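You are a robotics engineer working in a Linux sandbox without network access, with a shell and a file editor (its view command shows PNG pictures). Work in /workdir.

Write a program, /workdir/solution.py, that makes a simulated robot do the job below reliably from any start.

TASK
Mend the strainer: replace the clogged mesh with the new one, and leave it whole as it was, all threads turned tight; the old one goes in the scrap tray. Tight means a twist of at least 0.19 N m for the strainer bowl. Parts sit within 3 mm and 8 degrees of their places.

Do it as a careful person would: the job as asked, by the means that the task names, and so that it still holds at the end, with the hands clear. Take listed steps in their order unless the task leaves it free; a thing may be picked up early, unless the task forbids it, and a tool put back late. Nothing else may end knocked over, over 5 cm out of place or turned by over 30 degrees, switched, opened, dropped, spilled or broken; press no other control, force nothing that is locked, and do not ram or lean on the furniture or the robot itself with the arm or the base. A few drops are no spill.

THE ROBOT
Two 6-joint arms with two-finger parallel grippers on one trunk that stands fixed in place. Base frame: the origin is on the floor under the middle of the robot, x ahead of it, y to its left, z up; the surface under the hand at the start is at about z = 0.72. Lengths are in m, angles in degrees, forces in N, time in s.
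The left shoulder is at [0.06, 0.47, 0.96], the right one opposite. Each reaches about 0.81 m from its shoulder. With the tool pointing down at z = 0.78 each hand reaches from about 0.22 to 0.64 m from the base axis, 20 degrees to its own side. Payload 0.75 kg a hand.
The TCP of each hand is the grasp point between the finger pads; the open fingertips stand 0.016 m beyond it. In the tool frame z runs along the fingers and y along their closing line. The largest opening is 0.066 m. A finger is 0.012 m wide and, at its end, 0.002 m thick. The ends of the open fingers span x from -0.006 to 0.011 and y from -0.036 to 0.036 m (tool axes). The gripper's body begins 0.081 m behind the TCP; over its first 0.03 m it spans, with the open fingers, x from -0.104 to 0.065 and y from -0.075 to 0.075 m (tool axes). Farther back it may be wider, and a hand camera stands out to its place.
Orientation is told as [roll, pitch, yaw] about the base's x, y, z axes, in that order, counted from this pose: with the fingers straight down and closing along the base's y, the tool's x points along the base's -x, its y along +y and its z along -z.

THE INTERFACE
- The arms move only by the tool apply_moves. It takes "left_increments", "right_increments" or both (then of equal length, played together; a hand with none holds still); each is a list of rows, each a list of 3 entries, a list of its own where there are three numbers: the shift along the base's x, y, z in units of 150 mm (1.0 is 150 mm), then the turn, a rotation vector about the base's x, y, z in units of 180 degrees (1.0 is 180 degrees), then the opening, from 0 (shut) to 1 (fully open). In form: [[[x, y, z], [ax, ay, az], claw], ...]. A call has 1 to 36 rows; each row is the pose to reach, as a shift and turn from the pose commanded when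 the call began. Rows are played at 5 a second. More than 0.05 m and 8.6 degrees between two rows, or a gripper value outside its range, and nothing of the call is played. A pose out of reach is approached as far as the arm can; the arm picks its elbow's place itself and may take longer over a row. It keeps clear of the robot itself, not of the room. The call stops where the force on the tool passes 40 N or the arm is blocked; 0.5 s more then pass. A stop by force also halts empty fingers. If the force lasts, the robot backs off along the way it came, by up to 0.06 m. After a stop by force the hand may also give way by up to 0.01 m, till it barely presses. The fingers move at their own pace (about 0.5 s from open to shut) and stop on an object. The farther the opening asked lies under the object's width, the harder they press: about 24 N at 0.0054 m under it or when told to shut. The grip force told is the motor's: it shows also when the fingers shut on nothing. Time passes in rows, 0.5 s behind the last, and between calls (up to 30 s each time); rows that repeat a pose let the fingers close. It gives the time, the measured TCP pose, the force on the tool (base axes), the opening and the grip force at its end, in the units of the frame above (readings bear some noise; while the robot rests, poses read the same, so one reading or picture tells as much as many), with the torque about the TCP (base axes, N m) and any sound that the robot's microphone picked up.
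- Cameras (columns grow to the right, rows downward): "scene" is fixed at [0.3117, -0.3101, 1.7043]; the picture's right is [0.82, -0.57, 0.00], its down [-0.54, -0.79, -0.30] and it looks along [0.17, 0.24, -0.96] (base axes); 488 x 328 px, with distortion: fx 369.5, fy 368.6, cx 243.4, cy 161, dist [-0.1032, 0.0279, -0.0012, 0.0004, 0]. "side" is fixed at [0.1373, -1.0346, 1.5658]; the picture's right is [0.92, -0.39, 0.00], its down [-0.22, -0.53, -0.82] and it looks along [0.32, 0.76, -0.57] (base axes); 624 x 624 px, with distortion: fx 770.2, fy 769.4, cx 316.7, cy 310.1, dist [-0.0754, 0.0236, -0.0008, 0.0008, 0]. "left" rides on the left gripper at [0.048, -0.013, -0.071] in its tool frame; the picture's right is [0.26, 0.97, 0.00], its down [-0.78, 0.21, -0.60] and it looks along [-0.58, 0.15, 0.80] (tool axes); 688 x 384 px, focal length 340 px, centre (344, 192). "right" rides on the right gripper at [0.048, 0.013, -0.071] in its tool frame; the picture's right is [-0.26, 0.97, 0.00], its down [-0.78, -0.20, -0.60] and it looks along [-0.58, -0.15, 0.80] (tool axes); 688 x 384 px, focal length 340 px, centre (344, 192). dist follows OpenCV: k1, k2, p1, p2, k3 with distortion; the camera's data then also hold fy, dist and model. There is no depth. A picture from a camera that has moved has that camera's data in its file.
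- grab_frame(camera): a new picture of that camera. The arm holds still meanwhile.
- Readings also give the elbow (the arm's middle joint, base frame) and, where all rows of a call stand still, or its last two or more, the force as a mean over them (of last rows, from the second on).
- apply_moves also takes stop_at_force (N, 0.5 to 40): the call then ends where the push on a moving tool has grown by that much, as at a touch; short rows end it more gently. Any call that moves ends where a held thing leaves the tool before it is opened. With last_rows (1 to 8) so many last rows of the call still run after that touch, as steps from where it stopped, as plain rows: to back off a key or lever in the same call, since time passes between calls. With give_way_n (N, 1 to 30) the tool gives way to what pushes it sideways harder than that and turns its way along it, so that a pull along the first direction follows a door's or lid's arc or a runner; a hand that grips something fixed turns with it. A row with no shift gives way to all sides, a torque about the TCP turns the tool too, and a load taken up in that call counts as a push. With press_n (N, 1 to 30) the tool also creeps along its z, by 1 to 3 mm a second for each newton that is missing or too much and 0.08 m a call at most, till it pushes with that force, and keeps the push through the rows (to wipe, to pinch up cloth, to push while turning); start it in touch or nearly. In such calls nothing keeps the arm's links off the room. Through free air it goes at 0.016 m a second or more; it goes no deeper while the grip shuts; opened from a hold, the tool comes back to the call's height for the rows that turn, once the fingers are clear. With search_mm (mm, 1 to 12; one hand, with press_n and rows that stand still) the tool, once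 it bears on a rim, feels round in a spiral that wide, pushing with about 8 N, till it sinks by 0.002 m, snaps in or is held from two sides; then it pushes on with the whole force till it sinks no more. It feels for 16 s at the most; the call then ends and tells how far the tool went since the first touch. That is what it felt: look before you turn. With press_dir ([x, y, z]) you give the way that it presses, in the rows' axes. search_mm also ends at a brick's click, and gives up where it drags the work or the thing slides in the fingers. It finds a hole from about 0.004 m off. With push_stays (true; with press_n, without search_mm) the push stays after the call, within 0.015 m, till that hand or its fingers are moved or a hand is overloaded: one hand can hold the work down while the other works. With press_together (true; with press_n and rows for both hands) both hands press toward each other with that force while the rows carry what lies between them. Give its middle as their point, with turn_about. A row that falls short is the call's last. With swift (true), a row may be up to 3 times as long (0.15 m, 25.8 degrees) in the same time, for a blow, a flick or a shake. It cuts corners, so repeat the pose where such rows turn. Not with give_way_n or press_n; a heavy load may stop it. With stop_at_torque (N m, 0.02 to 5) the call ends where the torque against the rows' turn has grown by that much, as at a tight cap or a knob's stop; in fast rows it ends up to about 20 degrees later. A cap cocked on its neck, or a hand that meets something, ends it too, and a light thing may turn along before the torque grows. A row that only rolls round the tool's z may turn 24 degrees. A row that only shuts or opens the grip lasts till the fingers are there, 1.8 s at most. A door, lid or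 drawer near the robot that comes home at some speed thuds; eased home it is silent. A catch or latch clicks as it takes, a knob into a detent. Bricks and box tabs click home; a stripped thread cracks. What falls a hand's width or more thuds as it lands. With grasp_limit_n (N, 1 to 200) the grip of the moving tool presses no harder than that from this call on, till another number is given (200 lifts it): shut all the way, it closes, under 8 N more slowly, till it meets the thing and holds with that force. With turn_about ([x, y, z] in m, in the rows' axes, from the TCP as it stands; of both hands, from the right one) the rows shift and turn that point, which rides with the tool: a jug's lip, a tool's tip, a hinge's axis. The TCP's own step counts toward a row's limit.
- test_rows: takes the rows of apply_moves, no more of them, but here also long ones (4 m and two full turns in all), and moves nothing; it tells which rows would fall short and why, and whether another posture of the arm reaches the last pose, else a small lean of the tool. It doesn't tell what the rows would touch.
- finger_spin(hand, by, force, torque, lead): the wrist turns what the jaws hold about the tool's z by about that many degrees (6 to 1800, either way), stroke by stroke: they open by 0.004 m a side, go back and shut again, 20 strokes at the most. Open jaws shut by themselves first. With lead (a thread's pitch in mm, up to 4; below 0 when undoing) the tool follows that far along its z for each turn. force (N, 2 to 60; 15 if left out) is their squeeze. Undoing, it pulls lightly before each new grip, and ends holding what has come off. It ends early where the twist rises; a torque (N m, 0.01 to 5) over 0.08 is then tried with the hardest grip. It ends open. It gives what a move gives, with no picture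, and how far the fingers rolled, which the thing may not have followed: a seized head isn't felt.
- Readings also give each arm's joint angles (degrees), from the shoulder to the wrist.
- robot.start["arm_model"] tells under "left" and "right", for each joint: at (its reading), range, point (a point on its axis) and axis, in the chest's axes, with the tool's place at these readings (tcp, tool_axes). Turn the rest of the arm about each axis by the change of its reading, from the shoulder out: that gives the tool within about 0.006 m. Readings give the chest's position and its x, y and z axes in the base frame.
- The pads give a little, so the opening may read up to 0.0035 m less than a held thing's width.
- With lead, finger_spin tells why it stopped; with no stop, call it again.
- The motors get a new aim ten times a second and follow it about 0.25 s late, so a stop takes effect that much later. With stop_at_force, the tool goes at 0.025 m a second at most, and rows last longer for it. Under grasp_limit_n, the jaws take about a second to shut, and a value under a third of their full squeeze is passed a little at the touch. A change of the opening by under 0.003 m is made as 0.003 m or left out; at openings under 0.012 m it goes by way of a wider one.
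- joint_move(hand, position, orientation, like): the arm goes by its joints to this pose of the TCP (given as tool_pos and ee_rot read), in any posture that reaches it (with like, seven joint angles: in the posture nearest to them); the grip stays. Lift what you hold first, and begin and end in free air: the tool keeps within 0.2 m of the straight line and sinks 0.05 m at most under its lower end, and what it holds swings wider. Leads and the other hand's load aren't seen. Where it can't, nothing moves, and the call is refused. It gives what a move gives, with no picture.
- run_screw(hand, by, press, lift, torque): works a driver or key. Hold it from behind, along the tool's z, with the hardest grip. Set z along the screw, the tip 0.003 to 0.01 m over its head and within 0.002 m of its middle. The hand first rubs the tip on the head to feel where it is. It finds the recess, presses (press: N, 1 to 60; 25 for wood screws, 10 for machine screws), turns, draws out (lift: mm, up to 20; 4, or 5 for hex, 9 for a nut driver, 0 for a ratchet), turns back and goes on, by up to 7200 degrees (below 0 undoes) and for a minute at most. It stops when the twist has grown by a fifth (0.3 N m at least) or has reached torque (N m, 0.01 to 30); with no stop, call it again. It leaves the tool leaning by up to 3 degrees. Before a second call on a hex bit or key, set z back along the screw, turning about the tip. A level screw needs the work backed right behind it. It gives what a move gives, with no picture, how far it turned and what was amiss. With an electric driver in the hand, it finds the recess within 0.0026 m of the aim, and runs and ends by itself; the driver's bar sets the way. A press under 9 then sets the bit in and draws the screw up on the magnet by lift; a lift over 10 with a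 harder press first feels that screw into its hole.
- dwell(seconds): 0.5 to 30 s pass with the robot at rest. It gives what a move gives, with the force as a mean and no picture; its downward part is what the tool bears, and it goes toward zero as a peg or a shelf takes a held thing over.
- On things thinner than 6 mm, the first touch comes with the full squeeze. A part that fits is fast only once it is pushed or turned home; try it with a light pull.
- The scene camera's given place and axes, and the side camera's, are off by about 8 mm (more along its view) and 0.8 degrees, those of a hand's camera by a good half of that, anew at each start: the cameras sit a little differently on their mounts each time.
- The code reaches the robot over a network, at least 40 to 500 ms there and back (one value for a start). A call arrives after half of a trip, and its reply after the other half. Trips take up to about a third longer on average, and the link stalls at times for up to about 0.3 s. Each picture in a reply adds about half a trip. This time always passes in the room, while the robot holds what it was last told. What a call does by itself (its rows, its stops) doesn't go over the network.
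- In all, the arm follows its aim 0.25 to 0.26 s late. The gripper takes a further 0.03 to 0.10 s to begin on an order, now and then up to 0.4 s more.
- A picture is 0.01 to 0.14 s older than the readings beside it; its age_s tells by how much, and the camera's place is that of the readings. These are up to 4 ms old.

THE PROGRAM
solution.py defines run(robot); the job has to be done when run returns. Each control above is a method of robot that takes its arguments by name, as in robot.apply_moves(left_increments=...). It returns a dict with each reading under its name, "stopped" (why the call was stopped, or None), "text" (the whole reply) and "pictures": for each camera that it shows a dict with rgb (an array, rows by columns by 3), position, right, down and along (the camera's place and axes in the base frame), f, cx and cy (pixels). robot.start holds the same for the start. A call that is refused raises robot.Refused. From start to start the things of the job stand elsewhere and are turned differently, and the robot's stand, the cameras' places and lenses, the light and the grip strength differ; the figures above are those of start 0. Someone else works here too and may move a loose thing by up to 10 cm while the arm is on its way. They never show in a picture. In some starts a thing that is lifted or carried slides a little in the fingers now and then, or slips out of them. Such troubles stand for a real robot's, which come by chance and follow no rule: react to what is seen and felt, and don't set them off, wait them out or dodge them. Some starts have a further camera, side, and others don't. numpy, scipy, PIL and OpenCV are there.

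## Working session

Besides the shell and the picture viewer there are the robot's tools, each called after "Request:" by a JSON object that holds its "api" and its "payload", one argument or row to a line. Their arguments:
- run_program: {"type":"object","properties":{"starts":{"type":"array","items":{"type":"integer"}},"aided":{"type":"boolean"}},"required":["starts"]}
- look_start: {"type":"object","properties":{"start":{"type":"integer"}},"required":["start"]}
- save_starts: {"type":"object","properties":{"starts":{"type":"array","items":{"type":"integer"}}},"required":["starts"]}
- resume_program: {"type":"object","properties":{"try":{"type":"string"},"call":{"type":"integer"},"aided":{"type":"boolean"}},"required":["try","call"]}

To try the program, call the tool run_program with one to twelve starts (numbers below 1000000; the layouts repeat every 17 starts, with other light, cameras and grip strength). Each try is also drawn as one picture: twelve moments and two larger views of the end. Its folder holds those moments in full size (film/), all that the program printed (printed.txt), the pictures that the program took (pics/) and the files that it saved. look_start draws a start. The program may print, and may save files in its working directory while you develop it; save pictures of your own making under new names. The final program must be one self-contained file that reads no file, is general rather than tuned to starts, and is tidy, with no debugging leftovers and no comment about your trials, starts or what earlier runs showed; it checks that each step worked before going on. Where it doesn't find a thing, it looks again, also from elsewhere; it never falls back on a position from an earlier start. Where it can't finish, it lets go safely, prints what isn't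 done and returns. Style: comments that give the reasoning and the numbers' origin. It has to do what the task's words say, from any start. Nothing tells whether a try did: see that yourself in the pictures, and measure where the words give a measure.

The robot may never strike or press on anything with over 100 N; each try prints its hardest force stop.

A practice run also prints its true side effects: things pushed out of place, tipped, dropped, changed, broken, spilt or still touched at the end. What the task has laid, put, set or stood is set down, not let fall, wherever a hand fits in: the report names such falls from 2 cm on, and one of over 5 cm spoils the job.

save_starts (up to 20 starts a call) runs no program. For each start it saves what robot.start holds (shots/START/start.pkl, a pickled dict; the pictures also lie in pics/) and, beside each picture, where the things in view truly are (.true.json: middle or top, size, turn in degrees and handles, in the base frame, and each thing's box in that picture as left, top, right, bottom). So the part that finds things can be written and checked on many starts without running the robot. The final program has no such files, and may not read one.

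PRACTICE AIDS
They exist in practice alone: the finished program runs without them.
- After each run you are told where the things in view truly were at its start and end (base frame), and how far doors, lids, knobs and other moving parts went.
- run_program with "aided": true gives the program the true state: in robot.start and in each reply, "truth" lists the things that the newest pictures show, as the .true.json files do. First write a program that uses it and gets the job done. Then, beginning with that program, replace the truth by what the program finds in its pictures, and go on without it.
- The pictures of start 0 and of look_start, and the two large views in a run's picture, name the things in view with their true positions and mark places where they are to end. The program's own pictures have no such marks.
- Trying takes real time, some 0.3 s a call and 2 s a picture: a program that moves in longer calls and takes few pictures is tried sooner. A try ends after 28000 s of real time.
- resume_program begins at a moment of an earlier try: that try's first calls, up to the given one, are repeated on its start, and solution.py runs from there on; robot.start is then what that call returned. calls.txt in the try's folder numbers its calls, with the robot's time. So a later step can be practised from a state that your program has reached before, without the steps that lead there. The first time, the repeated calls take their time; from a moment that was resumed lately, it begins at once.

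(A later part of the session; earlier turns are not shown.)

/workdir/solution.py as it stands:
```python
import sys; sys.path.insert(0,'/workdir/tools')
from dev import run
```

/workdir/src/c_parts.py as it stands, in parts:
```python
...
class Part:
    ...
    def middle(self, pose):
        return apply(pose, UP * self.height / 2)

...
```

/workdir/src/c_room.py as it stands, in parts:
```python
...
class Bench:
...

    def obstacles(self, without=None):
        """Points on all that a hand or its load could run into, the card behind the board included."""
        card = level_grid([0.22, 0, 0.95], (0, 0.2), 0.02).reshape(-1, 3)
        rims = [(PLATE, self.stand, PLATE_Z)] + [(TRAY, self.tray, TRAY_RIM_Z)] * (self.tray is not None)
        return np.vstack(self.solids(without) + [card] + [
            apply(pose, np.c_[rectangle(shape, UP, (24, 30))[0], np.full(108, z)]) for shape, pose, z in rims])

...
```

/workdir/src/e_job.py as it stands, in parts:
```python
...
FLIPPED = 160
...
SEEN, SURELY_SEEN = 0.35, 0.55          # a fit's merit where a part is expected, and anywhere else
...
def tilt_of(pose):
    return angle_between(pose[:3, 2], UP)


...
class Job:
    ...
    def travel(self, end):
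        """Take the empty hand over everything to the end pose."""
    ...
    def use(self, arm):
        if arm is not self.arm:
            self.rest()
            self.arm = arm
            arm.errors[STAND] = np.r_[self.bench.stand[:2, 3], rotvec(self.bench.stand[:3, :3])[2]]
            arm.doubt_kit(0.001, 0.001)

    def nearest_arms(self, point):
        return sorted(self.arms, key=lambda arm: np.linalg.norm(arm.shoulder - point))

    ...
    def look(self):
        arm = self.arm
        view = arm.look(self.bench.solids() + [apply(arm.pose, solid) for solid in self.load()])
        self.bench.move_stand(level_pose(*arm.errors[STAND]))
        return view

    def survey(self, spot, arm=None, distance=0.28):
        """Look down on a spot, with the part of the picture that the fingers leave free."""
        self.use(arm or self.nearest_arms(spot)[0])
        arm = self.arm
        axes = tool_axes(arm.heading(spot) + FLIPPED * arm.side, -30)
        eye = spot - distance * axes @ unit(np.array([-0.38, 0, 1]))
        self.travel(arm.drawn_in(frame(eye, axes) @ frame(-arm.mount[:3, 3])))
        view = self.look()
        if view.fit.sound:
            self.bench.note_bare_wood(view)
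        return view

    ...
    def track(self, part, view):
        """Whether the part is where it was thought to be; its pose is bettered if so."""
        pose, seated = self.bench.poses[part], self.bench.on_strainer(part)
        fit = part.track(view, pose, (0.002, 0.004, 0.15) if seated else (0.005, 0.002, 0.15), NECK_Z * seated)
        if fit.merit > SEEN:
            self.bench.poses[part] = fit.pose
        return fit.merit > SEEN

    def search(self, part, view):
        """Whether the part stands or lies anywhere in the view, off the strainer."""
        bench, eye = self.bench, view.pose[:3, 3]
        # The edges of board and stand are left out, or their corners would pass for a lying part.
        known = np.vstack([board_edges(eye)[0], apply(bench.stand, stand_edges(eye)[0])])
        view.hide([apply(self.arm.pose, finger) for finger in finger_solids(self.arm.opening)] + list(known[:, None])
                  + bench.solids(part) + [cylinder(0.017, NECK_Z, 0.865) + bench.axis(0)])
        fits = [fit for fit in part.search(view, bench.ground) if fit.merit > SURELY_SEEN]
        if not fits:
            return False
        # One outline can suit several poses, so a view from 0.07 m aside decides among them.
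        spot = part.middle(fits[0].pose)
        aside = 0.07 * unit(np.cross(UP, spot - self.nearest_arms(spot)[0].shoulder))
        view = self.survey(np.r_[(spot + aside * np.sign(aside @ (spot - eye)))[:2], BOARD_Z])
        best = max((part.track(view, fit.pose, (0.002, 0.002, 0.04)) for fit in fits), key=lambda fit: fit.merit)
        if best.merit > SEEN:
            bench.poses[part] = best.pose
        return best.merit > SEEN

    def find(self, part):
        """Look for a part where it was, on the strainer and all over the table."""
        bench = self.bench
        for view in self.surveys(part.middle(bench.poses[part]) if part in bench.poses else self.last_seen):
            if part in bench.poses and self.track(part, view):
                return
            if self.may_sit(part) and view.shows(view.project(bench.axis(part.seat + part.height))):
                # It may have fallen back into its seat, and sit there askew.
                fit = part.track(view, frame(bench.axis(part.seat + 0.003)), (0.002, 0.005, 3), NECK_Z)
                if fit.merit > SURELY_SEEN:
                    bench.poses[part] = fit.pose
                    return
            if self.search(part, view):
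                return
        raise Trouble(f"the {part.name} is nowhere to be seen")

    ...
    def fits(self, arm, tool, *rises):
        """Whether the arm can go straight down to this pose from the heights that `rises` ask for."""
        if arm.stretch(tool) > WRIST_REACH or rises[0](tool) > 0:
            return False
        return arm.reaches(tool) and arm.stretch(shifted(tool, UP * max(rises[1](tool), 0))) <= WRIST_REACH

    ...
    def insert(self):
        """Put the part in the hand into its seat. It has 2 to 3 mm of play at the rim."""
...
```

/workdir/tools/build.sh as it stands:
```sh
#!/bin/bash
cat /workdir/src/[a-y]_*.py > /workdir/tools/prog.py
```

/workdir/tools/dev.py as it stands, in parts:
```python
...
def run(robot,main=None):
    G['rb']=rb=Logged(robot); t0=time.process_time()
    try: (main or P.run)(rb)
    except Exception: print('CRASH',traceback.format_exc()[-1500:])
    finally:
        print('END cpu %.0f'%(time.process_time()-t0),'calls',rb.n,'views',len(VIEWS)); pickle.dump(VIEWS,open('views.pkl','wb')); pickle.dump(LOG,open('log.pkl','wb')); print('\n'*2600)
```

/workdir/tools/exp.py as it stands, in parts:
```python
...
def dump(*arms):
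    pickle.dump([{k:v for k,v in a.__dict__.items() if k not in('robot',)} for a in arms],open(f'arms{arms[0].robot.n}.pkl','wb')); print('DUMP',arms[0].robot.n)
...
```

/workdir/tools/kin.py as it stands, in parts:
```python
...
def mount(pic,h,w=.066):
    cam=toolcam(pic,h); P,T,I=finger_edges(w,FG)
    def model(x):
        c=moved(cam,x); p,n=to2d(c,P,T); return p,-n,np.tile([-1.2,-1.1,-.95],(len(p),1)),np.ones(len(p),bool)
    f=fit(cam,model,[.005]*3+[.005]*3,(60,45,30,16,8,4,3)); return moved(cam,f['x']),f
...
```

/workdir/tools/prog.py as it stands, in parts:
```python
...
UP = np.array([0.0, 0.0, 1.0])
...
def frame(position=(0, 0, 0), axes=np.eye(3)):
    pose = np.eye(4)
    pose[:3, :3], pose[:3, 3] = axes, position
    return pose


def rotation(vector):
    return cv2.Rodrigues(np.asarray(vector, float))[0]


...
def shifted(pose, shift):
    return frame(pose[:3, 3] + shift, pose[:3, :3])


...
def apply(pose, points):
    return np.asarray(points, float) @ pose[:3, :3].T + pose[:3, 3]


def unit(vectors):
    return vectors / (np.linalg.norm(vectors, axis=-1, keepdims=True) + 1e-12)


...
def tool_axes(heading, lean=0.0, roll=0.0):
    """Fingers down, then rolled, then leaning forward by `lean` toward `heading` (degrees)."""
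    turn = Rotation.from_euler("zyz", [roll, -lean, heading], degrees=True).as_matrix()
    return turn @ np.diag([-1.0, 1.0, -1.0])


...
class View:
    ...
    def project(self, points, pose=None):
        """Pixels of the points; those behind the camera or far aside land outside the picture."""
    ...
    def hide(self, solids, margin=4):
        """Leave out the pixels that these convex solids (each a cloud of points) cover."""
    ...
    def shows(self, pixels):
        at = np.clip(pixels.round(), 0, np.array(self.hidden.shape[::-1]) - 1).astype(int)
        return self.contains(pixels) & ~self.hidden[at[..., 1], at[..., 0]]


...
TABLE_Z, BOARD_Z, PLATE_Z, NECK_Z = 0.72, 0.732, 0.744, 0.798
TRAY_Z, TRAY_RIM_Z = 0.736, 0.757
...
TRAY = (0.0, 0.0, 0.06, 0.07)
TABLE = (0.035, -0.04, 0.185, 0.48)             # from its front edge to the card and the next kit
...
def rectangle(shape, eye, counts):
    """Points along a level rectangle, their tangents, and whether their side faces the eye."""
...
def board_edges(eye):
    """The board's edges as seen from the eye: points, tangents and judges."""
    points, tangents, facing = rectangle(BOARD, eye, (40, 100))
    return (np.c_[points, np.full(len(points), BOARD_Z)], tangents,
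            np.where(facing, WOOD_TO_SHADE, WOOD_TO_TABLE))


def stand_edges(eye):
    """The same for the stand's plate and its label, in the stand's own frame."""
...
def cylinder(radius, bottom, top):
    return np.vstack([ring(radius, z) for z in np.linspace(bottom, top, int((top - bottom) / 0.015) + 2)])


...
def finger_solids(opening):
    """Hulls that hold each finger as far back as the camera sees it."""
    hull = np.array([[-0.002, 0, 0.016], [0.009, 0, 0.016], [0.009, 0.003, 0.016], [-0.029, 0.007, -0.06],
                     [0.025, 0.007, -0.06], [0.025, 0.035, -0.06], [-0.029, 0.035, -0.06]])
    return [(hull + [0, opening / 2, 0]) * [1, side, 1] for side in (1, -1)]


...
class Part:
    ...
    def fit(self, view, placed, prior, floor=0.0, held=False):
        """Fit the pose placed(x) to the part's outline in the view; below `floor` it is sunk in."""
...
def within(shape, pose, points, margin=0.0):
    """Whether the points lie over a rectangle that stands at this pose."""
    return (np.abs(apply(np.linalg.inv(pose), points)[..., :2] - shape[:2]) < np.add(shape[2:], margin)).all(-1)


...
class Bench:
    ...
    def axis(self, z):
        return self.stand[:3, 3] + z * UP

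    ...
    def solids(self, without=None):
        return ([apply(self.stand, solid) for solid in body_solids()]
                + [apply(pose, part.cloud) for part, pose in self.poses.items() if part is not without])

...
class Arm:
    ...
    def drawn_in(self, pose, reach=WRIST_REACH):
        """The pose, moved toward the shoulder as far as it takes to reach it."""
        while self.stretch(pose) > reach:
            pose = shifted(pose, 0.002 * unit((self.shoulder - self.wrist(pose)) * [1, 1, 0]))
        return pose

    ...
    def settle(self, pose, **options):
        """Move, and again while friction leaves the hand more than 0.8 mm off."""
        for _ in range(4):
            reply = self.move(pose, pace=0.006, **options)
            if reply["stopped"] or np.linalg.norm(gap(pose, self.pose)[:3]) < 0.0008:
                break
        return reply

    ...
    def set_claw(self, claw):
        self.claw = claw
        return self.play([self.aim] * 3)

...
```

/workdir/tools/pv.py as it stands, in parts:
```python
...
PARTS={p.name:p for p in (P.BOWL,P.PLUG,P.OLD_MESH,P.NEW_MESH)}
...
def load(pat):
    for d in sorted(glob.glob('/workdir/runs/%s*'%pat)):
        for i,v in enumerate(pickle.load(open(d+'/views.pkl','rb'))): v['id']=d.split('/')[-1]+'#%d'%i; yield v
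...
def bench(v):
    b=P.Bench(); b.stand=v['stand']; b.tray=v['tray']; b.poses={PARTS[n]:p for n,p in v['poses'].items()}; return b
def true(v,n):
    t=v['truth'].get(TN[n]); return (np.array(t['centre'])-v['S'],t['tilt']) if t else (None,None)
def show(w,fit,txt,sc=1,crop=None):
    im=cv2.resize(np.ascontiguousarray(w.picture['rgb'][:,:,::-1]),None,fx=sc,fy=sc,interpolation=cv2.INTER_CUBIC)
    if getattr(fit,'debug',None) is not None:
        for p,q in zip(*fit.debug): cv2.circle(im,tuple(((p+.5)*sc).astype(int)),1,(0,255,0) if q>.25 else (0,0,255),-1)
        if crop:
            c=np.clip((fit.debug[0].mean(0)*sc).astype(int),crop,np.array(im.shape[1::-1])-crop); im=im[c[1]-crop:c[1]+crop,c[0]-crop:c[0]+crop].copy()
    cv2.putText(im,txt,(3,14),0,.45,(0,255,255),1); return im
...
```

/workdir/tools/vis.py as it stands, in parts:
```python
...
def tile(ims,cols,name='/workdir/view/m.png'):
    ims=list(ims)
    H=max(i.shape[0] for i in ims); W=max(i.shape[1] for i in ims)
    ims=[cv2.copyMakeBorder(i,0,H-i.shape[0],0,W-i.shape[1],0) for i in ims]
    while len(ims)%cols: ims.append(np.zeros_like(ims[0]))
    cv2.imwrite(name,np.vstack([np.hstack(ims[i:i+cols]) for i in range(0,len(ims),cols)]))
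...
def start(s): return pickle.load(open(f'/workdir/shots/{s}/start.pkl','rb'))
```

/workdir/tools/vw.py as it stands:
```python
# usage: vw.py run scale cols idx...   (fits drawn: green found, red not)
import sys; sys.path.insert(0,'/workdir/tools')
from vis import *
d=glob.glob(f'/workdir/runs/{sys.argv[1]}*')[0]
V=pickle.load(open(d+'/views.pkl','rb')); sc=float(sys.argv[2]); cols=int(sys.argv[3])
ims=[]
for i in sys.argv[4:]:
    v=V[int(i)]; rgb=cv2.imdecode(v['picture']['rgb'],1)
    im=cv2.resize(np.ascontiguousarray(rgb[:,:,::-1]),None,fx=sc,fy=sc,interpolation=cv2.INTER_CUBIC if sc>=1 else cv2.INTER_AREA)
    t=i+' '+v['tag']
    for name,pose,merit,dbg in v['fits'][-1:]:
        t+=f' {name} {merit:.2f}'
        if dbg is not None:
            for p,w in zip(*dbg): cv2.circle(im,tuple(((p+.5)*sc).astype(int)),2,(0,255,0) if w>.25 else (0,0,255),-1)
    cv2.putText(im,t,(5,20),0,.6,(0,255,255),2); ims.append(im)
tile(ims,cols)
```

```bash
cd /workdir; sed -e 's/  */ /g' runs/034_start238/printed.txt | grep -E 'look#|search|FOUND|tray' | head -30 | cut -c1-150; python3 tools/vw.py 034_start238 1 2 0 1 2 3
```

```text
look#0 c10 survey left 220/220 ok chg [-8.9 -26.5 0.6] stand [-0.7 -0.3] true [0.0 0.0] -90.0
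look#1 c12 survey left 187/191 ok chg [2.1 -2.3 -0.6] stand [-0.6 -2.1] true [0.0 0.0] -90.0
 tray False False true [70.0 -250.0]
 search new mesh merit 0.64 at [-50.8 206.5 764.6] tilt 0 err [-0.8 -0.5 -0.4] truetilt 0
look#2 c14 survey left 45/45 ok chg [-1.1 1.7 0.2] stand [-0.6 -2.0] true [0.0 0.0] -90.0
look#3 c16 survey left 69/69 ok chg [0.1 0.1 -0.4] stand [-0.7 -2.0] true [0.0 0.0] -90.0
 tray False False true [70.0 -250.0]
 search new mesh merit 0.80 at [-50.6 206.3 764.7] tilt 0 err [-0.6 -0.7 -0.3] truetilt 0
look#4 c18 survey left 46/46 ok chg [-0.0 -0.2 -0.2] stand [-0.7 -2.0] true [0.0 0.0] -90.0
look#5 c22 survey right 186/187 ok chg [-6.8 -21.3 -2.2] stand [-0.1 0.9] true [0.0 0.0] -90.0
look#6 c24 survey right 206/216 ok chg [0.5 2.8 -0.8] stand [-0.3 1.2] true [0.0 0.0] -90.0
 tray True [68.0 -248.0] true [70.0 -250.0]
 search new mesh merit 0.40 at [106.8 -243.6 750.4] tilt 89 err [156.8 -450.6 -14.6] truetilt 0
look#7 c26 survey right 132/148 ok chg [0.0 -1.1 0.2] stand [-0.4 1.3] true [0.0 0.0] -90.0
 search new mesh merit 0.39 at [-173.3 -174.1 736.9] tilt 88 err [-123.3 -381.1 -28.1] truetilt 0
look#8 c28 survey right 200/201 ok chg [-1.4 1.1 -1.7] stand [-0.3 1.2] true [0.0 0.0] -90.0
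 search new mesh merit 0.57 at [-172.7 -32.4 735.5] tilt 86 err [-122.7 -239.4 -29.5] truetilt 0
look#9 c30 survey right 40/59 ok chg [0.9 0.2 -0.7] stand [-0.2 1.3] true [0.0 0.0] -90.0
look#10 c32 survey right 207/208 ok chg [-0.1 -0.1 1.6] stand [-0.2 1.3] true [0.0 0.0] -90.0
 search new mesh merit 0.41 at [96.1 -241.0 750.2] tilt 93 err [146.1 -448.0 -14.8] truetilt 0
look#11 c37 survey left 182/183 ok chg [-0.5 1.1 0.7] stand [-0.7 -1.0] true [0.0 0.0] -90.0
 search new mesh merit 0.72 at [-50.8 207.0 764.5] tilt 0 err [-0.8 0.0 -0.5] truetilt 0
look#12 c39 survey left 45/45 ok chg [0.1 -0.3 -0.1] stand [-0.7 -1.0] true [0.0 0.0] -90.0
look#13 c43 survey right 75/75 ok chg [0.1 -1.6 -0.2] stand [-0.1 -0.3] true [0.0 0.0] -90.0
 search new mesh merit 0.26 at [-146.9 -337.8 733.6] tilt 91 err [-96.9 -544.8 -31.4] truetilt 0
look#14 c47 survey left 77/77 ok chg [1.4 0.8 -0.3] stand [-0.5 -0.6] true [0.0 0.0] -90.0
 search new mesh merit 0.54 at [-50.2 207.1 764.4] tilt 0 err [-0.2 0.1 -0.6] truetilt 0
look#15 c52 survey right 96/96 ok chg [0.3 -0.5 0.4] stand [-0.5 0.3] true [0.0 0.0] -90.0
 search new mesh merit 0.47 at [128.5 -222.6 746.8] tilt 93 err [178.5 -429.6 -18.2] truetilt 0
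look#16 c57 survey left 123/126 ok chg [-0.1 -1.3 0.8] stand [-0.6 -1.6] true [0.0 0.0] -90.0
```

View /workdir/view/m.png

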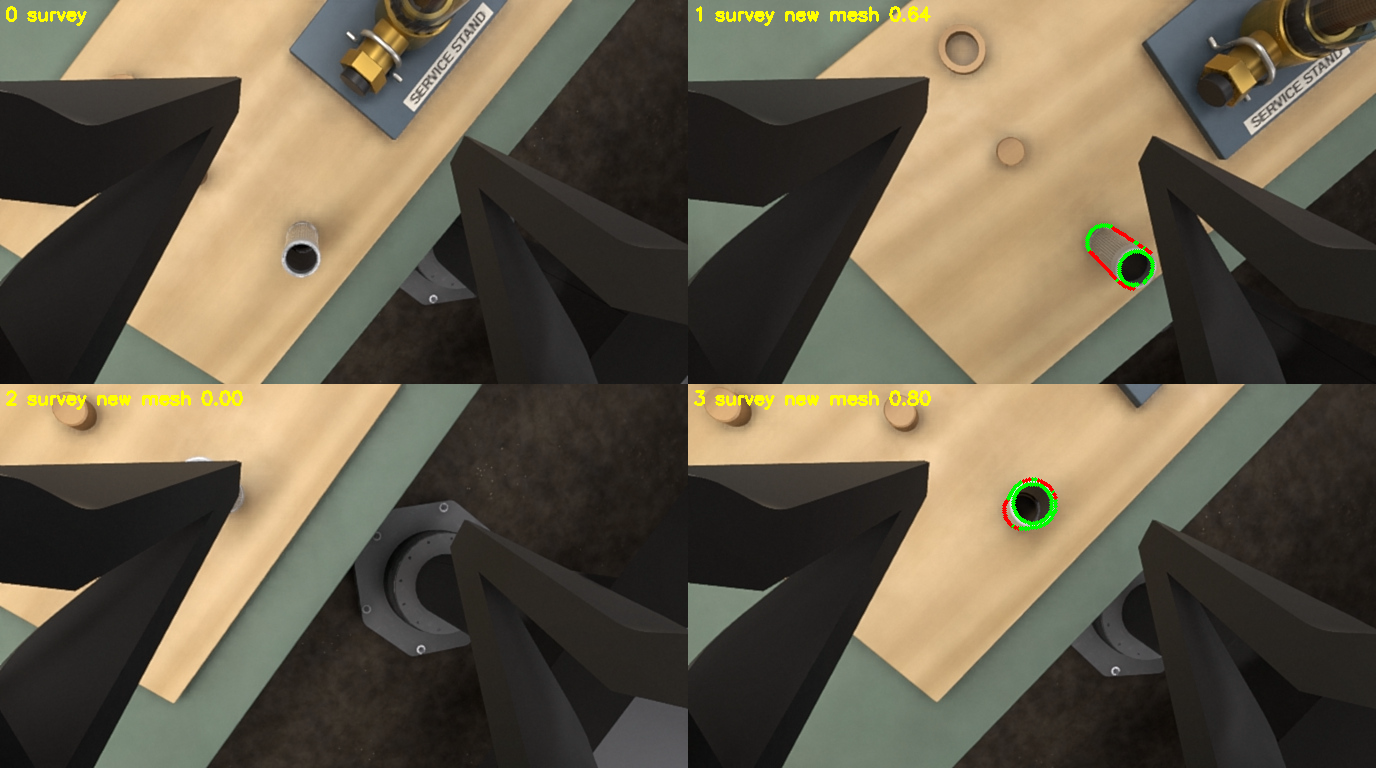

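```bash
cd /workdir; cat runs/0{28,30,33,34}_*/printed.txt | grep -E '^  search' | sed -e 's/\[ */[/g' | python3 -c "
import sys,re,numpy as np
D={}
for l in sys.stdin:
    m=re.match(r'  search (.*) merit (\S+) at \[(.*?)\] tilt (\d+)(?: err \[(.*?)\])?',l)
    if not m[5]: continue
    e=np.linalg.norm([float(x) for x in m[5].split()]); D.setdefault((m[1],e<10),[]).append(float(m[2]))
for k,v in sorted(D.items()): print(k,len(v),sorted(v)[:14] if k[1] else sorted(v)[-14:])
"
python3 - <<'E'
p='src/e_job.py'; s=open(p).read()
a=s.index('    def survey(self'); b=s.index('        view = self.look()\n        if view.fit.sound:')
s=s[:a]+'''    def survey(self, spot, arm=None, distance=0.28, slant=0):
        """Look down on a spot through the gap between the fingers, from `slant` degrees to the right."""
        self.use(arm or self.nearest_arms(spot)[0])
        arm = self.arm
        heading = arm.heading(spot)
        axes = rotation(np.radians(slant) * rotation(UP * np.radians(heading))[:, 0]) @ tool_axes(heading + FLIPPED * arm.side, -30)
        eye = spot - distance * axes @ unit(np.array([-0.38, 0, 1]))
        self.travel(arm.drawn_in(frame(eye, axes) @ frame(-arm.mount[:3, 3])))
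'''+s[b:]
a=s.index("        fits = [fit for fit in part.search(view, bench.ground)"); b=s.index('    def find(self')
s=s[:a]+'''        fits = [fit for fit in part.search(view, bench.ground)
                if fit.merit > SURELY_SEEN and within(TABLE, np.eye(4), part.middle(fit.pose))]
        if not fits:
            return False
        # One outline can suit several poses, or be chance: a view from another side decides.
        spot = part.middle(fits[0].pose)
        left = np.sign(np.cross(spot - self.nearest_arms(spot)[0].shoulder, eye - spot)[2])
        for slant in (15 * left, -15 * left):
            view = self.survey(spot, slant=slant)
            best = max((part.track(view, fit.pose, (0.002, 0.002, 0.04)) for fit in fits), key=lambda fit: fit.merit)
            if best.merit > SEEN:
                bench.poses[part] = best.pose
                return True
        return False

'''+s[b:]
open(p,'w').write(s)
E
tools/build.sh; cat /tmp/p1.py | head -60
```

```text
('bowl', np.False_) 16 [0.32, 0.33, 0.39, 0.4, 0.42, 0.42, 0.42, 0.44, 0.46, 0.59, 0.61, 0.62, 0.63, 0.65]
('bowl', np.True_) 4 [0.8, 0.9, 0.94, 1.0]
('new mesh', np.False_) 42 [0.45, 0.46, 0.46, 0.46, 0.46, 0.47, 0.47, 0.49, 0.5, 0.5, 0.5, 0.5, 0.51, 0.57]
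('new mesh', np.True_) 39 [0.38, 0.5, 0.54, 0.56, 0.56, 0.57, 0.57, 0.6, 0.6, 0.61, 0.61, 0.62, 0.63, 0.63]
('plug', np.True_) 1 [0.97]
import sys,time; sys.path.insert(0,'/workdir/tools')
from pv import *
P.Arm.find_mount=lambda s,p:None
class R: start=pickle.load(open('/workdir/shots/0/start.pkl','rb'))
LAY={0:(.513,-.08),1:(.413,-.03),2:(.463,-.08),3:(.413,-.13),9:(.463,-.03),10:(.463,.07)}
bare=pickle.load(open('/workdir/runs/027_start136/bare.pkl','rb'))
def job(l):
    j=P.Job(R)
    for a in j.arms: a.into_kit=P.frame([-LAY[l][0],-LAY[l][1],0])
    j.bench.tray=P.frame([.07,-.25,0]); j.bench.bare=bare.copy(); return j
def fake_carry(j,log):
    def carry(part,spots,put,done):
        for _ in range(6):
            if done(): return
            pose=j.bench.poses[part]; lies=P.tilt_of(pose)>=25
            direct=not lies and j.plan(part,spots,[])
            places=j.parking(part,pose[:3,3] if lies else j.bench.axis(0),lies)
            way=direct or j.plan(part,places,[])
            if not way: log.append('ROOM'); j.make_room(part); continue
            arm,grip,tilt=way; take=j.bench.poses.pop(part)@grip
            goal=j.placing(arm,part,np.linalg.inv(grip),(spots if direct else places)(arm),tilt,arm.roll(take))
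            if 0<abs(tilt)<50: goal=part.resting(np.r_[goal[:2,3],P.BOARD_Z],0,0)
            j.bench.poses[part]=goal
            log.append('%s%s:%s%.0f/%.0f%s(%.0f,%.0f)'%('' if direct else '*',part.name[:3],arm.name[0],P.angle_between(grip[:3,2],-P.UP),arm.roll(take),' t%.0f'%tilt if tilt else '',*goal[:2,3]*1e3))
        raise P.Trouble('loop')
    j.carry=carry; j.find_tray=lambda:None
def free(j,part,pose):
    c=P.apply(pose,part.cloud); o=j.bench.obstacles(part)
    return np.linalg.norm(c[:,None,:2]-o[:,:2],axis=2).min()>.004 and (j.bench.ground(c)==j.bench.ground(part.middle(pose))).all() and P.within(P.TABLE,np.eye(4),c).all() and np.hypot(*part.middle(pose)[:2])>.05
if __name__=='__main__':
  for l in LAY:
    j=job(l); log=[]; fake_carry(j,log); j.bench.poses[P.NEW_MESH]=P.frame([.05,.22,P.BOARD_Z]); t=time.time()
    try: j.park(P.BOWL); j.park(P.PLUG); j.scrap(P.OLD_MESH); j.seat(P.NEW_MESH); j.seat(P.PLUG); j.seat(P.BOWL)
    except P.Trouble as e: log.append('FAIL '+str(e))
    print(l,'%.1fs'%(time.time()-t),*log)
```

```bash
cd /workdir; cat > /tmp/s3.py <<'E'
import sys; sys.path.insert(0,'/workdir/tools')
from pv import *
from vis import tile
import types
rows=[]
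for p in ('028','030','033','034'):
  for v in load(p):
    if v['tag']!='survey': continue
    for name,pose,merit,dbg in v['fits'][-1:]:
        c,t=true(v,name)
        if c is None or dbg is None: continue
        rows.append((name,np.linalg.norm(PARTS[name].middle(pose)-c)<.01,merit,v,dbg))
def crop(r):
    return show(view(r[3]),types.SimpleNamespace(debug=(r[4][0][::3],r[4][1][::3])),'%s %s %.2f'%(r[3]['id'][9:],r[0][:3],r[2]),2,120)
ims=[crop(r) for r in sorted([r for r in rows if r[0]=='new mesh' and r[1] and r[2]>0],key=lambda r:r[2])[:6]]
ims+=[crop(r) for r in sorted([r for r in rows if r[0]=='new mesh' and not r[1]],key=lambda r:-r[2])[:6]]
ims+=[crop(r) for r in sorted([r for r in rows if r[0]=='bowl' and not r[1]],key=lambda r:-r[2])[:6]]
tile(ims,6)
E
python3 /tmp/s3.py
```

```text
(no output)
```

View /workdir/view/m.png

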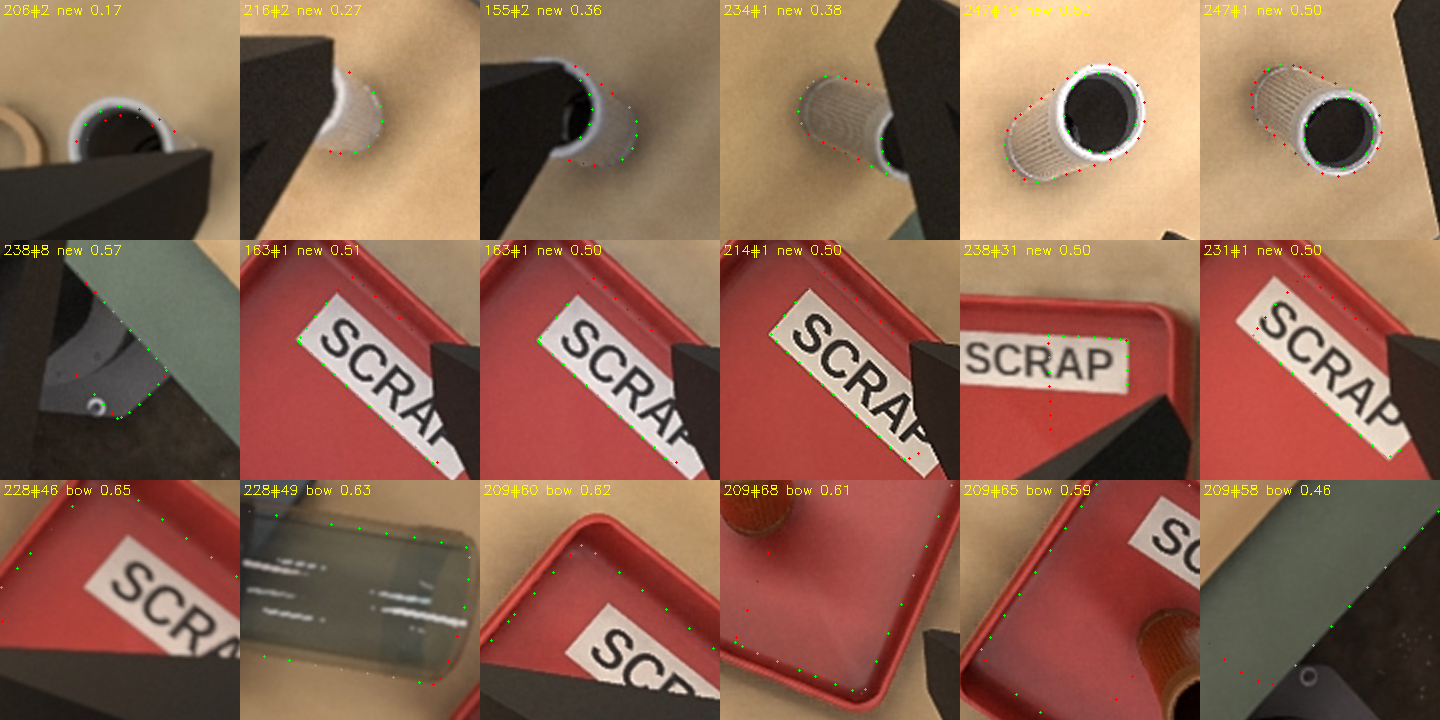

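```bash
cd /workdir; cat > /tmp/s4.py <<'E'
import sys; sys.path.insert(0,'/workdir/tools')
from pv import *
from multiprocessing import Pool
def mask(w,v,b,part):
    eye=w.pose[:3,3]
    known=np.vstack([P.board_edges(eye)[0],P.apply(b.stand,P.stand_edges(eye)[0])])
    rim=P.rectangle(P.TRAY,P.UP,(24,30))[0]; tray=P.frame([.07,-.25,0])
    walls=P.apply(tray,np.stack([np.c_[rim*.85,np.full(108,P.TRAY_Z)],np.c_[rim,np.full(108,P.TRAY_RIM_Z)]],1))
    w.hide([P.apply(v['tool'],f) for f in P.finger_solids(v['opening'])]+list(known[:,None])+list(walls)+b.solids(part)+[P.cylinder(.017,P.NECK_Z,.865)+b.axis(0)])
def one(run):
    V=[v for v in load(run) if v['tag']=='survey'][:9]; out=[]; V=[v for v in V if v['poses'].get('bowl') is not None and abs(v['poses']['bowl'][1,3])<.01]
    W=[view(v) for v in V]
    for i,v in enumerate(V):
        b=bench(v); b.tray=P.frame([.07,-.25,0]); c=true(V[-1],'new mesh')[0]
        if c is None: continue
        for part in (P.NEW_MESH,)+((P.BOWL,P.OLD_MESH,P.PLUG)[i%3],):
            b.poses[P.NEW_MESH]=P.frame(np.r_[c[:2],P.BOARD_Z]); w=view(v); mask(w,v,b,part)
            F=[f for f in part.search(w,b.ground) if P.within(P.TABLE,np.eye(4),part.middle(f.pose))]
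            for st in (True,False):
                for f in [f for f in F if (f.pose[2,2]>.9)==st][:1]:
                    tp=part is P.NEW_MESH and np.linalg.norm(part.middle(f.pose)-c)<.03
                    second=[part.track(u,f.pose,(.002,.002,.04)).merit for k,u in enumerate(W) if k!=i and u.shows(u.project(P.apply(f.pose,part.cloud))).mean()>.9] if f.merit>.35 else []
                    out.append((v['id'],part.name,st,tp,f.merit,second,part.middle(f.pose)))
    return out
if __name__=='__main__':
    runs=[d.split('/')[-1] for p in ('028','030','033','034') for d in sorted(glob.glob('/workdir/runs/%s*'%p))]
    R=sum(Pool(2).map(one,runs),[]); pickle.dump(R,open('/tmp/s4.pkl','wb'))
    for name in PARTS:
        for st in (True,False):
            for tp in (True,False):
                r=sorted([x for x in R if x[1:4]==(name,st,tp)],key=lambda x:x[4]*(1 if tp and st else -1))
                if r: print(name,'stand' if st else 'lie','TP' if tp else 'FP',len(r),' '.join('%.2f(%s)'%(x[4],','.join('%.2f'%s for s in sorted(x[5])[::max(1,len(x[5])-1)])) for x in r[:9]))
E
time python3 /tmp/s4.py
```

```text
bowl stand FP 77 0.32() 0.30() 0.28() 0.27() 0.27() 0.26() 0.25() 0.24() 0.24()
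bowl lie FP 78 0.47(0.21,0.29) 0.47(0.22) 0.46(0.14) 0.46(0.22,0.26) 0.46() 0.45(0.20) 0.45(0.20,0.44) 0.45(0.12,0.13) 0.45(0.23)
plug stand FP 56 0.11() 0.10() 0.09() 0.08() 0.06() 0.05() 0.05() 0.05() 0.05()
plug lie FP 53 0.17() 0.16() 0.16() 0.15() 0.10() 0.08() 0.06() 0.06() 0.06()
clogged mesh stand FP 58 0.15() 0.15() 0.14() 0.14() 0.13() 0.13() 0.13() 0.13() 0.13()
clogged mesh lie FP 58 0.36(0.24) 0.35() 0.33() 0.32() 0.32() 0.32() 0.31() 0.30() 0.29()
new mesh stand TP 84 0.10() 0.17() 0.20() 0.25() 0.39(0.67) 0.39(0.64,0.64) 0.43(0.86) 0.44(0.86) 0.48(0.53,0.68)
new mesh stand FP 109 0.46() 0.44() 0.43() 0.41() 0.40() 0.39() 0.38() 0.37() 0.37()
new mesh lie TP 28 0.54(0.05,0.10) 0.50(0.04,0.10) 0.48(0.03,0.09) 0.47(0.02) 0.44(0.02,0.11) 0.44(0.02,0.06) 0.43(0.10,0.11) 0.40(0.05,0.05) 0.39(0.21)
new mesh lie FP 159 0.73() 0.72() 0.72() 0.69() 0.68() 0.67() 0.66() 0.66() 0.65()
real	8m49.651s
user	16m23.523s
sys	0m6.642s
```

```bash
cd /workdir; python3 - <<'E'
import pickle,numpy as np
R=pickle.load(open('/tmp/s4.pkl','rb'))
for st in (False,True):
    r=sorted([x for x in R if x[1:4]==('new mesh',st,False)],key=lambda x:-x[4])
    for x in r[:30 if not st else 6:2 if not st else 1]: print(x[0],st,'%.2f'%x[4],np.round(x[6]*1e3),np.round(x[5],2))
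r=[x for x in R if x[1:4]==('new mesh',True,True)]
s=np.concatenate([x[5] for x in r]); print(len(s),np.round(np.sort(s)[:12],2)); print(np.round(np.sort([x[4] for x in r])[:24],2))
s=np.concatenate([x[5] for x in R if not x[3]]); print(len(s),np.round(np.sort(s)[-16:],2))
E
```

```text
028_start155#5 False 0.73 [ 107. -244.  751.] []
033_start222#5 False 0.72 [ 107. -245.  751.] []
030_start207#5 False 0.68 [ 107. -244.  751.] []
033_start228#6 False 0.66 [ 106. -244.  750.] []
028_start153#5 False 0.65 [ 107. -244.  750.] []
030_start210#5 False 0.64 [ 107. -244.  750.] []
030_start216#5 False 0.62 [ 107. -244.  750.] []
028_start163#2 False 0.62 [ 104. -255.  749.] []
030_start213#5 False 0.62 [ 107. -244.  751.] []
028_start163#1 False 0.61 [ 108. -245.  751.] []
030_start206#4 False 0.61 [ 105. -244.  750.] []
030_start208#5 False 0.61 [ 108. -253.  750.] []
034_start209#5 False 0.59 [ 107. -244.  750.] []
028_start156#4 False 0.59 [ 105. -243.  750.] []
030_start209#5 False 0.57 [ 107. -244.  750.] []
033_start231#1 True 0.46 [ 108. -258.  769.] []
034_start163#1 True 0.44 [ 108. -229.  769.] []
030_start204#5 True 0.43 [ 107. -244.  769.] []
030_start212#5 True 0.41 [ 108. -229.  769.] []
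028_start163#1 True 0.40 [ 109. -246.  769.] []
030_start211#5 True 0.39 [ 107. -244.  769.] []
114 [0.37 0.39 0.46 0.47 0.47 0.49 0.49 0.49 0.5  0.51 0.51 0.51]
[0.1  0.17 0.2  0.25 0.39 0.39 0.43 0.44 0.48 0.48 0.5  0.52 0.53 0.55
 0.57 0.58 0.6  0.6  0.6  0.6  0.62 0.62 0.63 0.63]
186 [0.31 0.32 0.32 0.33 0.33 0.33 0.34 0.34 0.34 0.35 0.38 0.39 0.39 0.4
 0.43 0.44]
```

```bash
cd /workdir; python3 - <<'E'
p='src/e_job.py'; s=open(p).read()
a=s.index("        # The edges of board and stand are left out"); b=s.index("        if not fits:")
s=s[:a]+'''        view.hide([apply(self.arm.pose, finger) for finger in finger_solids(self.arm.opening)] + bench.decoys(eye)
                  + bench.solids(part) + [cylinder(0.017, NECK_Z, 0.865) + bench.axis(0)])
        # A standing part's round top is harder to mistake than the straight sides of a lying one.
        fits = [fit for fit in part.search(view, bench.ground) if within(TABLE, np.eye(4), part.middle(fit.pose))
                and fit.merit > SURELY_SEEN - 0.1 * (tilt_of(fit.pose) < 25)]
'''+s[b:]
open(p,'w').write(s)
p='src/c_room.py'; s=open(p).read()
s=s.replace('''    def obstacles(self''','''    def decoys(self, eye):
        """What would pass for the sides of a lying part: the edges of board and stand, the tray's walls and label."""
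        strokes = list(np.vstack([board_edges(eye)[0], apply(self.stand, stand_edges(eye)[0])])[:, None])
        if self.tray is not None:
            for x, y in rectangle(TRAY, UP, (24, 30))[0]:
                strokes.append(apply(self.tray, [[0.5 * x, 0.85 * y, TRAY_Z], [x, y, TRAY_RIM_Z]]))
        return strokes

    def obstacles(self''')
open(p,'w').write(s)
E
tools/build.sh; python3 - <<'E'
s=open('/tmp/s4.py').read()
a=s.index('    eye=w.pose'); b=s.index('def one')
s=s[:a]+'''    w.hide([P.apply(v['tool'],f) for f in P.finger_solids(v['opening'])]+b.decoys(w.pose[:3,3])+b.solids(part)+[P.cylinder(.017,P.NECK_Z,.865)+b.axis(0)])
'''+s[b:]
s=s.replace("for p in ('028','030','033','034')","for p in ('028','034')").replace("b.tray=P.frame([.07,-.25,0])","b.tray=V[-1]['tray'] if V[-1]['tray'] is not None else P.frame([.07,-.25,0])")
open('/tmp/s4.py','w').write(s)
E
time python3 /tmp/s4.py
```

```text
bowl stand FP 30 0.32() 0.28() 0.24() 0.23() 0.23() 0.23() 0.22() 0.22() 0.20()
bowl lie FP 30 0.47(0.22) 0.46() 0.45(0.21) 0.44(0.21,0.22) 0.44(0.24) 0.44(0.21) 0.44(0.23,0.40) 0.43(0.21) 0.43(0.23)
plug stand FP 22 0.09() 0.06() 0.05() 0.04() 0.04() 0.04() 0.04() 0.04() 0.04()
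plug lie FP 21 0.16() 0.15() 0.06() 0.06() 0.05() 0.05() 0.05() 0.05() 0.05()
clogged mesh stand FP 22 0.15() 0.14() 0.12() 0.11() 0.11() 0.10() 0.09() 0.09() 0.09()
clogged mesh lie FP 22 0.35() 0.24() 0.24() 0.23() 0.22() 0.22() 0.21() 0.21() 0.21()
new mesh stand TP 32 0.10() 0.20() 0.39(0.67) 0.48(0.53,0.68) 0.48(0.75) 0.52(0.64,0.74) 0.58(0.75) 0.60(0.62,0.65) 0.63(0.64,0.73)
new mesh stand FP 42 0.21() 0.21() 0.20() 0.18() 0.18() 0.18() 0.17() 0.17() 0.17()
new mesh lie TP 8 0.54(0.05,0.10) 0.48(0.03,0.09) 0.38(0.06) 0.35(0.05,0.07) 0.35() 0.33() 0.30() 0.24()
new mesh lie FP 65 0.56() 0.49(0.32) 0.47(0.05,0.05) 0.47(0.04,0.07) 0.46(0.02) 0.45() 0.44() 0.44(0.08) 0.44()
real	3m44.265s
user	6m18.958s
sys	0m2.717s
```

```bash
cd /workdir; cat > tools/x_drop.py <<'E'
# development only: injects drops and high grips to exercise the recovery paths
import sys,numpy as np, dev, prog as P
S={}
def setup(rb,pdrop,pslide,most):
    S.update(rng=np.random.default_rng(int(rb.start['pictures']['right']['rgb'].sum())+S.get('salt',0)),n=0)
    init=P.Job.__init__
    def I(j,r): init(j,r); S['job']=j
    P.Job.__init__=I
    follow=P.Arm.follow
    def F(a,poses,**k):
        j=S['job']; who=sys._getframe(2).f_code.co_name
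        if j.part and who in('take','bring') and S['n']<most and S['rng'].random()<pdrop and k.get('free',True):
            S['n']+=1; i=S['rng'].integers(len(poses))+1; follow(a,poses[:i],**k)
            print('INJECT drop',j.part.name,who,dev.f((a.pose@j.held)[:3,3])); a.set_claw(1.0); return a.set_claw(0.0)
        return follow(a,poses,**k)
    P.Arm.follow=F
    approach=P.Job.approach
    def A(j,part,grip):
        approach(j,part,grip)
        if part is not P.PLUG and S['n']<most and S['rng'].random()<pslide and P.tilt_of(j.bench.poses[part])<25:
            S['n']+=1; d=S['rng'].uniform(.012,.028); print('INJECT slide',part.name,'%.0f'%(d*1e3)); j.arm.settle(P.shifted(j.arm.pose,d*P.UP))
    P.Job.approach=A
def make(pdrop,pslide,most,salt=0):
    def main(rb): S['salt']=salt; setup(rb,pdrop,pslide,most); P.run(rb)
    return lambda robot: dev.run(robot,main)
E
printf "import sys; sys.path.insert(0,'/workdir/tools')\nfrom x_drop import make\nrun=make(.12,.15,4)\n" > solution.py
```

```text
(no output)
```

Request:
{"api": "run_program", "payload": {
  "starts": [238,239,240,241,248,250],
  "aided": true
}}

```text
start 238: the program ran to its end; ended at 950 s after 307 calls; force stops 1, the hardest at 40 N; side effects: strainer plug on the floor; picture: runs/035_start238/film.png
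truly, at the start (base frame, m): new mesh middle [0.463, 0.127, 0.765], turned 154.0 degrees; mesh plug middle [0.513, -0.08, 0.852], turned -90.0 degrees; strainer bowl middle [0.513, -0.08, 0.831], turned -90.0 degrees; clogged mesh middle [0.513, -0.08, 0.815], turned -90.0 degrees; scrap tray top [0.583, -0.33, 0.736], turned -90.0 degrees; strainer stand middle [0.513, -0.08, 0.765], turned -90.0 degrees; strainer kit board middle [0.553, -0.08, 0.732], turned -90.0 degrees
truly, at the end (base frame, m): new mesh middle [0.513, -0.08, 0.815], turned 150.0 degrees; mesh plug middle [-0.093, -0.587, 0.013], turned 14.0 degrees; strainer bowl middle [0.479, -0.29, 0.757], turned -35.0 degrees; clogged mesh middle [0.583, -0.326, 0.769], turned -116.0 degrees; scrap tray top [0.584, -0.33, 0.736], turned -90.0 degrees; scrap tray middle [0.584, -0.33, 0.744], turned -90.0 degrees; red thermometer middle [0.648, 0.496, 0.743], turned -90.0 degrees; blue valve cap middle [0.633, 0.565, 0.735], turned -90.0 degrees; blue thermometer middle [0.648, 0.424, 0.743], turned -90.0 degrees; blue valve cap middle [0.633, 0.63, 0.735], turned -90.0 degrees

start 239: the program ran to its end; ended at 566 s after 195 calls; force stops 0; side effects: none; picture: runs/035_start239/film.png
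truly, at the start (base frame, m): new mesh middle [0.405, 0.122, 0.765], turned -11.0 degrees; mesh plug middle [0.413, -0.03, 0.852], turned -90.0 degrees; strainer bowl middle [0.413, -0.03, 0.831], turned -90.0 degrees; clogged mesh middle [0.413, -0.03, 0.815], turned -90.0 degrees; scrap tray top [0.483, -0.28, 0.736], turned -90.0 degrees; strainer stand middle [0.413, -0.03, 0.765], turned -90.0 degrees; strainer kit board middle [0.453, -0.03, 0.732], turned -90.0 degrees; scrap tray middle [0.483, -0.28, 0.744], turned -90.0 degrees
truly, at the end (base frame, m): new mesh middle [0.444, 0.088, 0.747], turned 49.0 degrees; mesh plug middle [0.481, -0.157, 0.744], turned -134.0 degrees; strainer bowl middle [0.415, -0.16, 0.776], turned -34.0 degrees; clogged mesh middle [0.482, -0.278, 0.769], turned -118.0 degrees; scrap tray top [0.483, -0.28, 0.736], turned -90.0 degrees; strainer stand middle [0.413, -0.03, 0.765], turned -90.0 degrees; strainer kit board middle [0.453, -0.03, 0.732], turned -90.0 degrees; scrap tray middle [0.483, -0.28, 0.744], turned -90.0 degrees; blue thermometer middle [0.548, 0.474, 0.743], turned -90.0 degrees

start 240: the program ran to its end; ended at 948 s after 344 calls; force stops 0; side effects: none; picture: runs/035_start240/film.png
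truly, at the start (base frame, m): new mesh middle [0.553, 0.086, 0.765], turned 95.0 degrees; mesh plug middle [0.463, -0.08, 0.852], turned -90.0 degrees; strainer bowl middle [0.463, -0.08, 0.831], turned -90.0 degrees; clogged mesh middle [0.463, -0.08, 0.815], turned -90.0 degrees; scrap tray top [0.533, -0.33, 0.736], turned -90.0 degrees; scrap tray middle [0.533, -0.33, 0.744], turned -90.0 degrees; strainer stand middle [0.463, -0.08, 0.765], turned -90.0 degrees; strainer kit board middle [0.503, -0.08, 0.732], turned -90.0 degrees
truly, at the end (base frame, m): new mesh middle [0.463, -0.08, 0.815], turned 80.0 degrees; mesh plug middle [0.463, -0.079, 0.852], turned 7.0 degrees; strainer bowl middle [0.463, -0.08, 0.831], turned -27.0 degrees; clogged mesh middle [0.533, -0.327, 0.769], turned -118.0 degrees; scrap tray top [0.533, -0.33, 0.736], turned -90.0 degrees; scrap tray middle [0.533, -0.33, 0.744], turned -90.0 degrees; red thermometer middle [0.598, 0.496, 0.743], turned -90.0 degrees; blue thermometer middle [0.598, 0.424, 0.743], turned -90.0 degrees; square parts block middle [0.629, 0.46, 0.733], turned -90.0 degrees; air vent middle [0.66, 0.496, 0.762], turned -90.0 degrees; air vent middle [0.66, 0.424, 0.762], turned -90.0 degrees

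start 241: the program ran to its end; ended at 1554 s after 545 calls; force stops 0; side effects: none; picture: runs/035_start241/film.png
truly, at the start (base frame, m): new mesh middle [0.495, 0.131, 0.765], turned -26.0 degrees; mesh plug middle [0.413, -0.13, 0.852], turned -90.0 degrees; strainer bowl middle [0.413, -0.13, 0.831], turned -90.0 degrees; clogged mesh middle [0.413, -0.13, 0.815], turned -90.0 degrees; scrap tray top [0.483, -0.38, 0.736], turned -90.0 degrees; strainer stand middle [0.413, -0.13, 0.765], turned -90.0 degrees; strainer kit board middle [0.453, -0.13, 0.732], turned -90.0 degrees; scrap tray middle [0.483, -0.38, 0.744], turned -90.0 degrees; blue thermometer middle [0.548, 0.374, 0.743], turned -90.0 degrees
truly, at the end (base frame, m): new mesh middle [0.413, -0.128, 0.815], turned -60.0 degrees; mesh plug middle [0.413, -0.128, 0.852], turned -100.0 degrees; strainer bowl middle [0.413, -0.129, 0.831], turned -69.0 degrees; clogged mesh middle [0.482, -0.376, 0.769], turned -123.0 degrees; scrap tray top [0.484, -0.379, 0.736], turned -90.0 degrees; scrap tray middle [0.484, -0.379, 0.744], turned -90.0 degrees; blue valve cap middle [0.533, 0.515, 0.735], turned -90.0 degrees; red thermometer middle [0.548, 0.446, 0.743], turned -90.0 degrees; blue valve cap middle [0.533, 0.58, 0.735], turned -90.0 degrees; blue thermometer middle [0.548, 0.374, 0.743], turned -90.0 degrees; air vent middle [0.61, 0.446, 0.762], turned -90.0 degrees; blue valve cap middle [0.598, 0.515, 0.735], turned -90.0 degrees; square parts block middle [0.579, 0.41, 0.733], turned -90.0 degrees; blue valve cap middle [0.598, 0.58, 0.735], turned -90.0 degrees; air vent middle [0.61, 0.374, 0.762], turned -90.0 degrees; red handle middle [0.661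, 0.555, 0.73], turned -94.0 degrees

start 248: the program ran to its end; ended at 1103 s after 387 calls; force stops 0; side effects: none; picture: runs/035_start248/film.png
truly, at the start (base frame, m): new mesh middle [0.547, 0.312, 0.765], turned -143.0 degrees; mesh plug middle [0.463, 0.07, 0.852], turned -90.0 degrees; strainer bowl middle [0.463, 0.07, 0.831], turned -90.0 degrees; clogged mesh middle [0.463, 0.07, 0.815], turned -90.0 degrees; scrap tray top [0.533, -0.18, 0.736], turned -90.0 degrees; strainer stand middle [0.463, 0.07, 0.765], turned -90.0 degrees; scrap tray middle [0.533, -0.18, 0.744], turned -90.0 degrees; strainer kit board middle [0.503, 0.07, 0.732], turned -90.0 degrees
truly, at the end (base frame, m): new mesh middle [0.463, 0.07, 0.815], turned -170.0 degrees; mesh plug middle [0.463, 0.07, 0.852], turned 140.0 degrees; strainer bowl middle [0.463, 0.07, 0.831], turned -22.0 degrees; clogged mesh middle [0.533, -0.18, 0.769], turned -113.0 degrees; scrap tray top [0.533, -0.18, 0.736], turned -90.0 degrees; blue thermometer middle [0.598, 0.574, 0.743], turned -90.0 degrees; red thermometer middle [0.598, 0.646, 0.743], turned -90.0 degrees; air vent middle [0.66, 0.574, 0.762], turned -90.0 degrees; square parts block middle [0.629, 0.61, 0.733], turned -90.0 degrees; blue valve cap middle [0.583, 0.715, 0.735], turned -90.0 degrees; air vent middle [0.66, 0.646, 0.762], turned -90.0 degrees

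start 250: the program ran to its end; ended at 693 s after 221 calls; force stops 0; side effects: strainer plug is still touched; picture: runs/035_start250/film.png
truly, at the start (base frame, m): new mesh middle [0.516, 0.119, 0.765], turned -71.0 degrees; mesh plug middle [0.463, -0.03, 0.852], turned -90.0 degrees; strainer bowl middle [0.463, -0.03, 0.831], turned -90.0 degrees; clogged mesh middle [0.463, -0.03, 0.815], turned -90.0 degrees; scrap tray top [0.533, -0.28, 0.736], turned -90.0 degrees; scrap tray middle [0.533, -0.28, 0.744], turned -90.0 degrees; strainer stand middle [0.463, -0.03, 0.765], turned -90.0 degrees; strainer kit board middle [0.503, -0.03, 0.732], turned -90.0 degrees
truly, at the end (base frame, m): new mesh middle [0.516, 0.119, 0.765], turned -71.0 degrees; mesh plug middle [0.019, -0.099, 0.153], turned 18.0 degrees; strainer bowl middle [0.466, -0.155, 0.776], turned 137.0 degrees; clogged mesh middle [0.463, -0.03, 0.815], turned -90.0 degrees; scrap tray top [0.533, -0.28, 0.736], turned -90.0 degrees; blue thermometer middle [0.598, 0.474, 0.743], turned -90.0 degrees; red thermometer middle [0.598, 0.546, 0.743], turned -90.0 degrees; blue valve cap middle [0.583, 0.615, 0.735], turned -90.0 degrees; square parts block middle [0.629, 0.51, 0.733], turned -90.0 degrees; blue valve cap middle [0.583, 0.68, 0.735], turned -90.0 degrees; scrap tray middle [0.533, -0.28, 0.744], turned -90.0 degrees; air vent middle [0.66, 0.474, 0.762], turned -90.0 degrees; air vent middle [0.66, 0.546, 0.762], turned -90.0 degrees; blue valve cap middle [0.648, 0.615, 0.735], turned -90.0 degrees
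```

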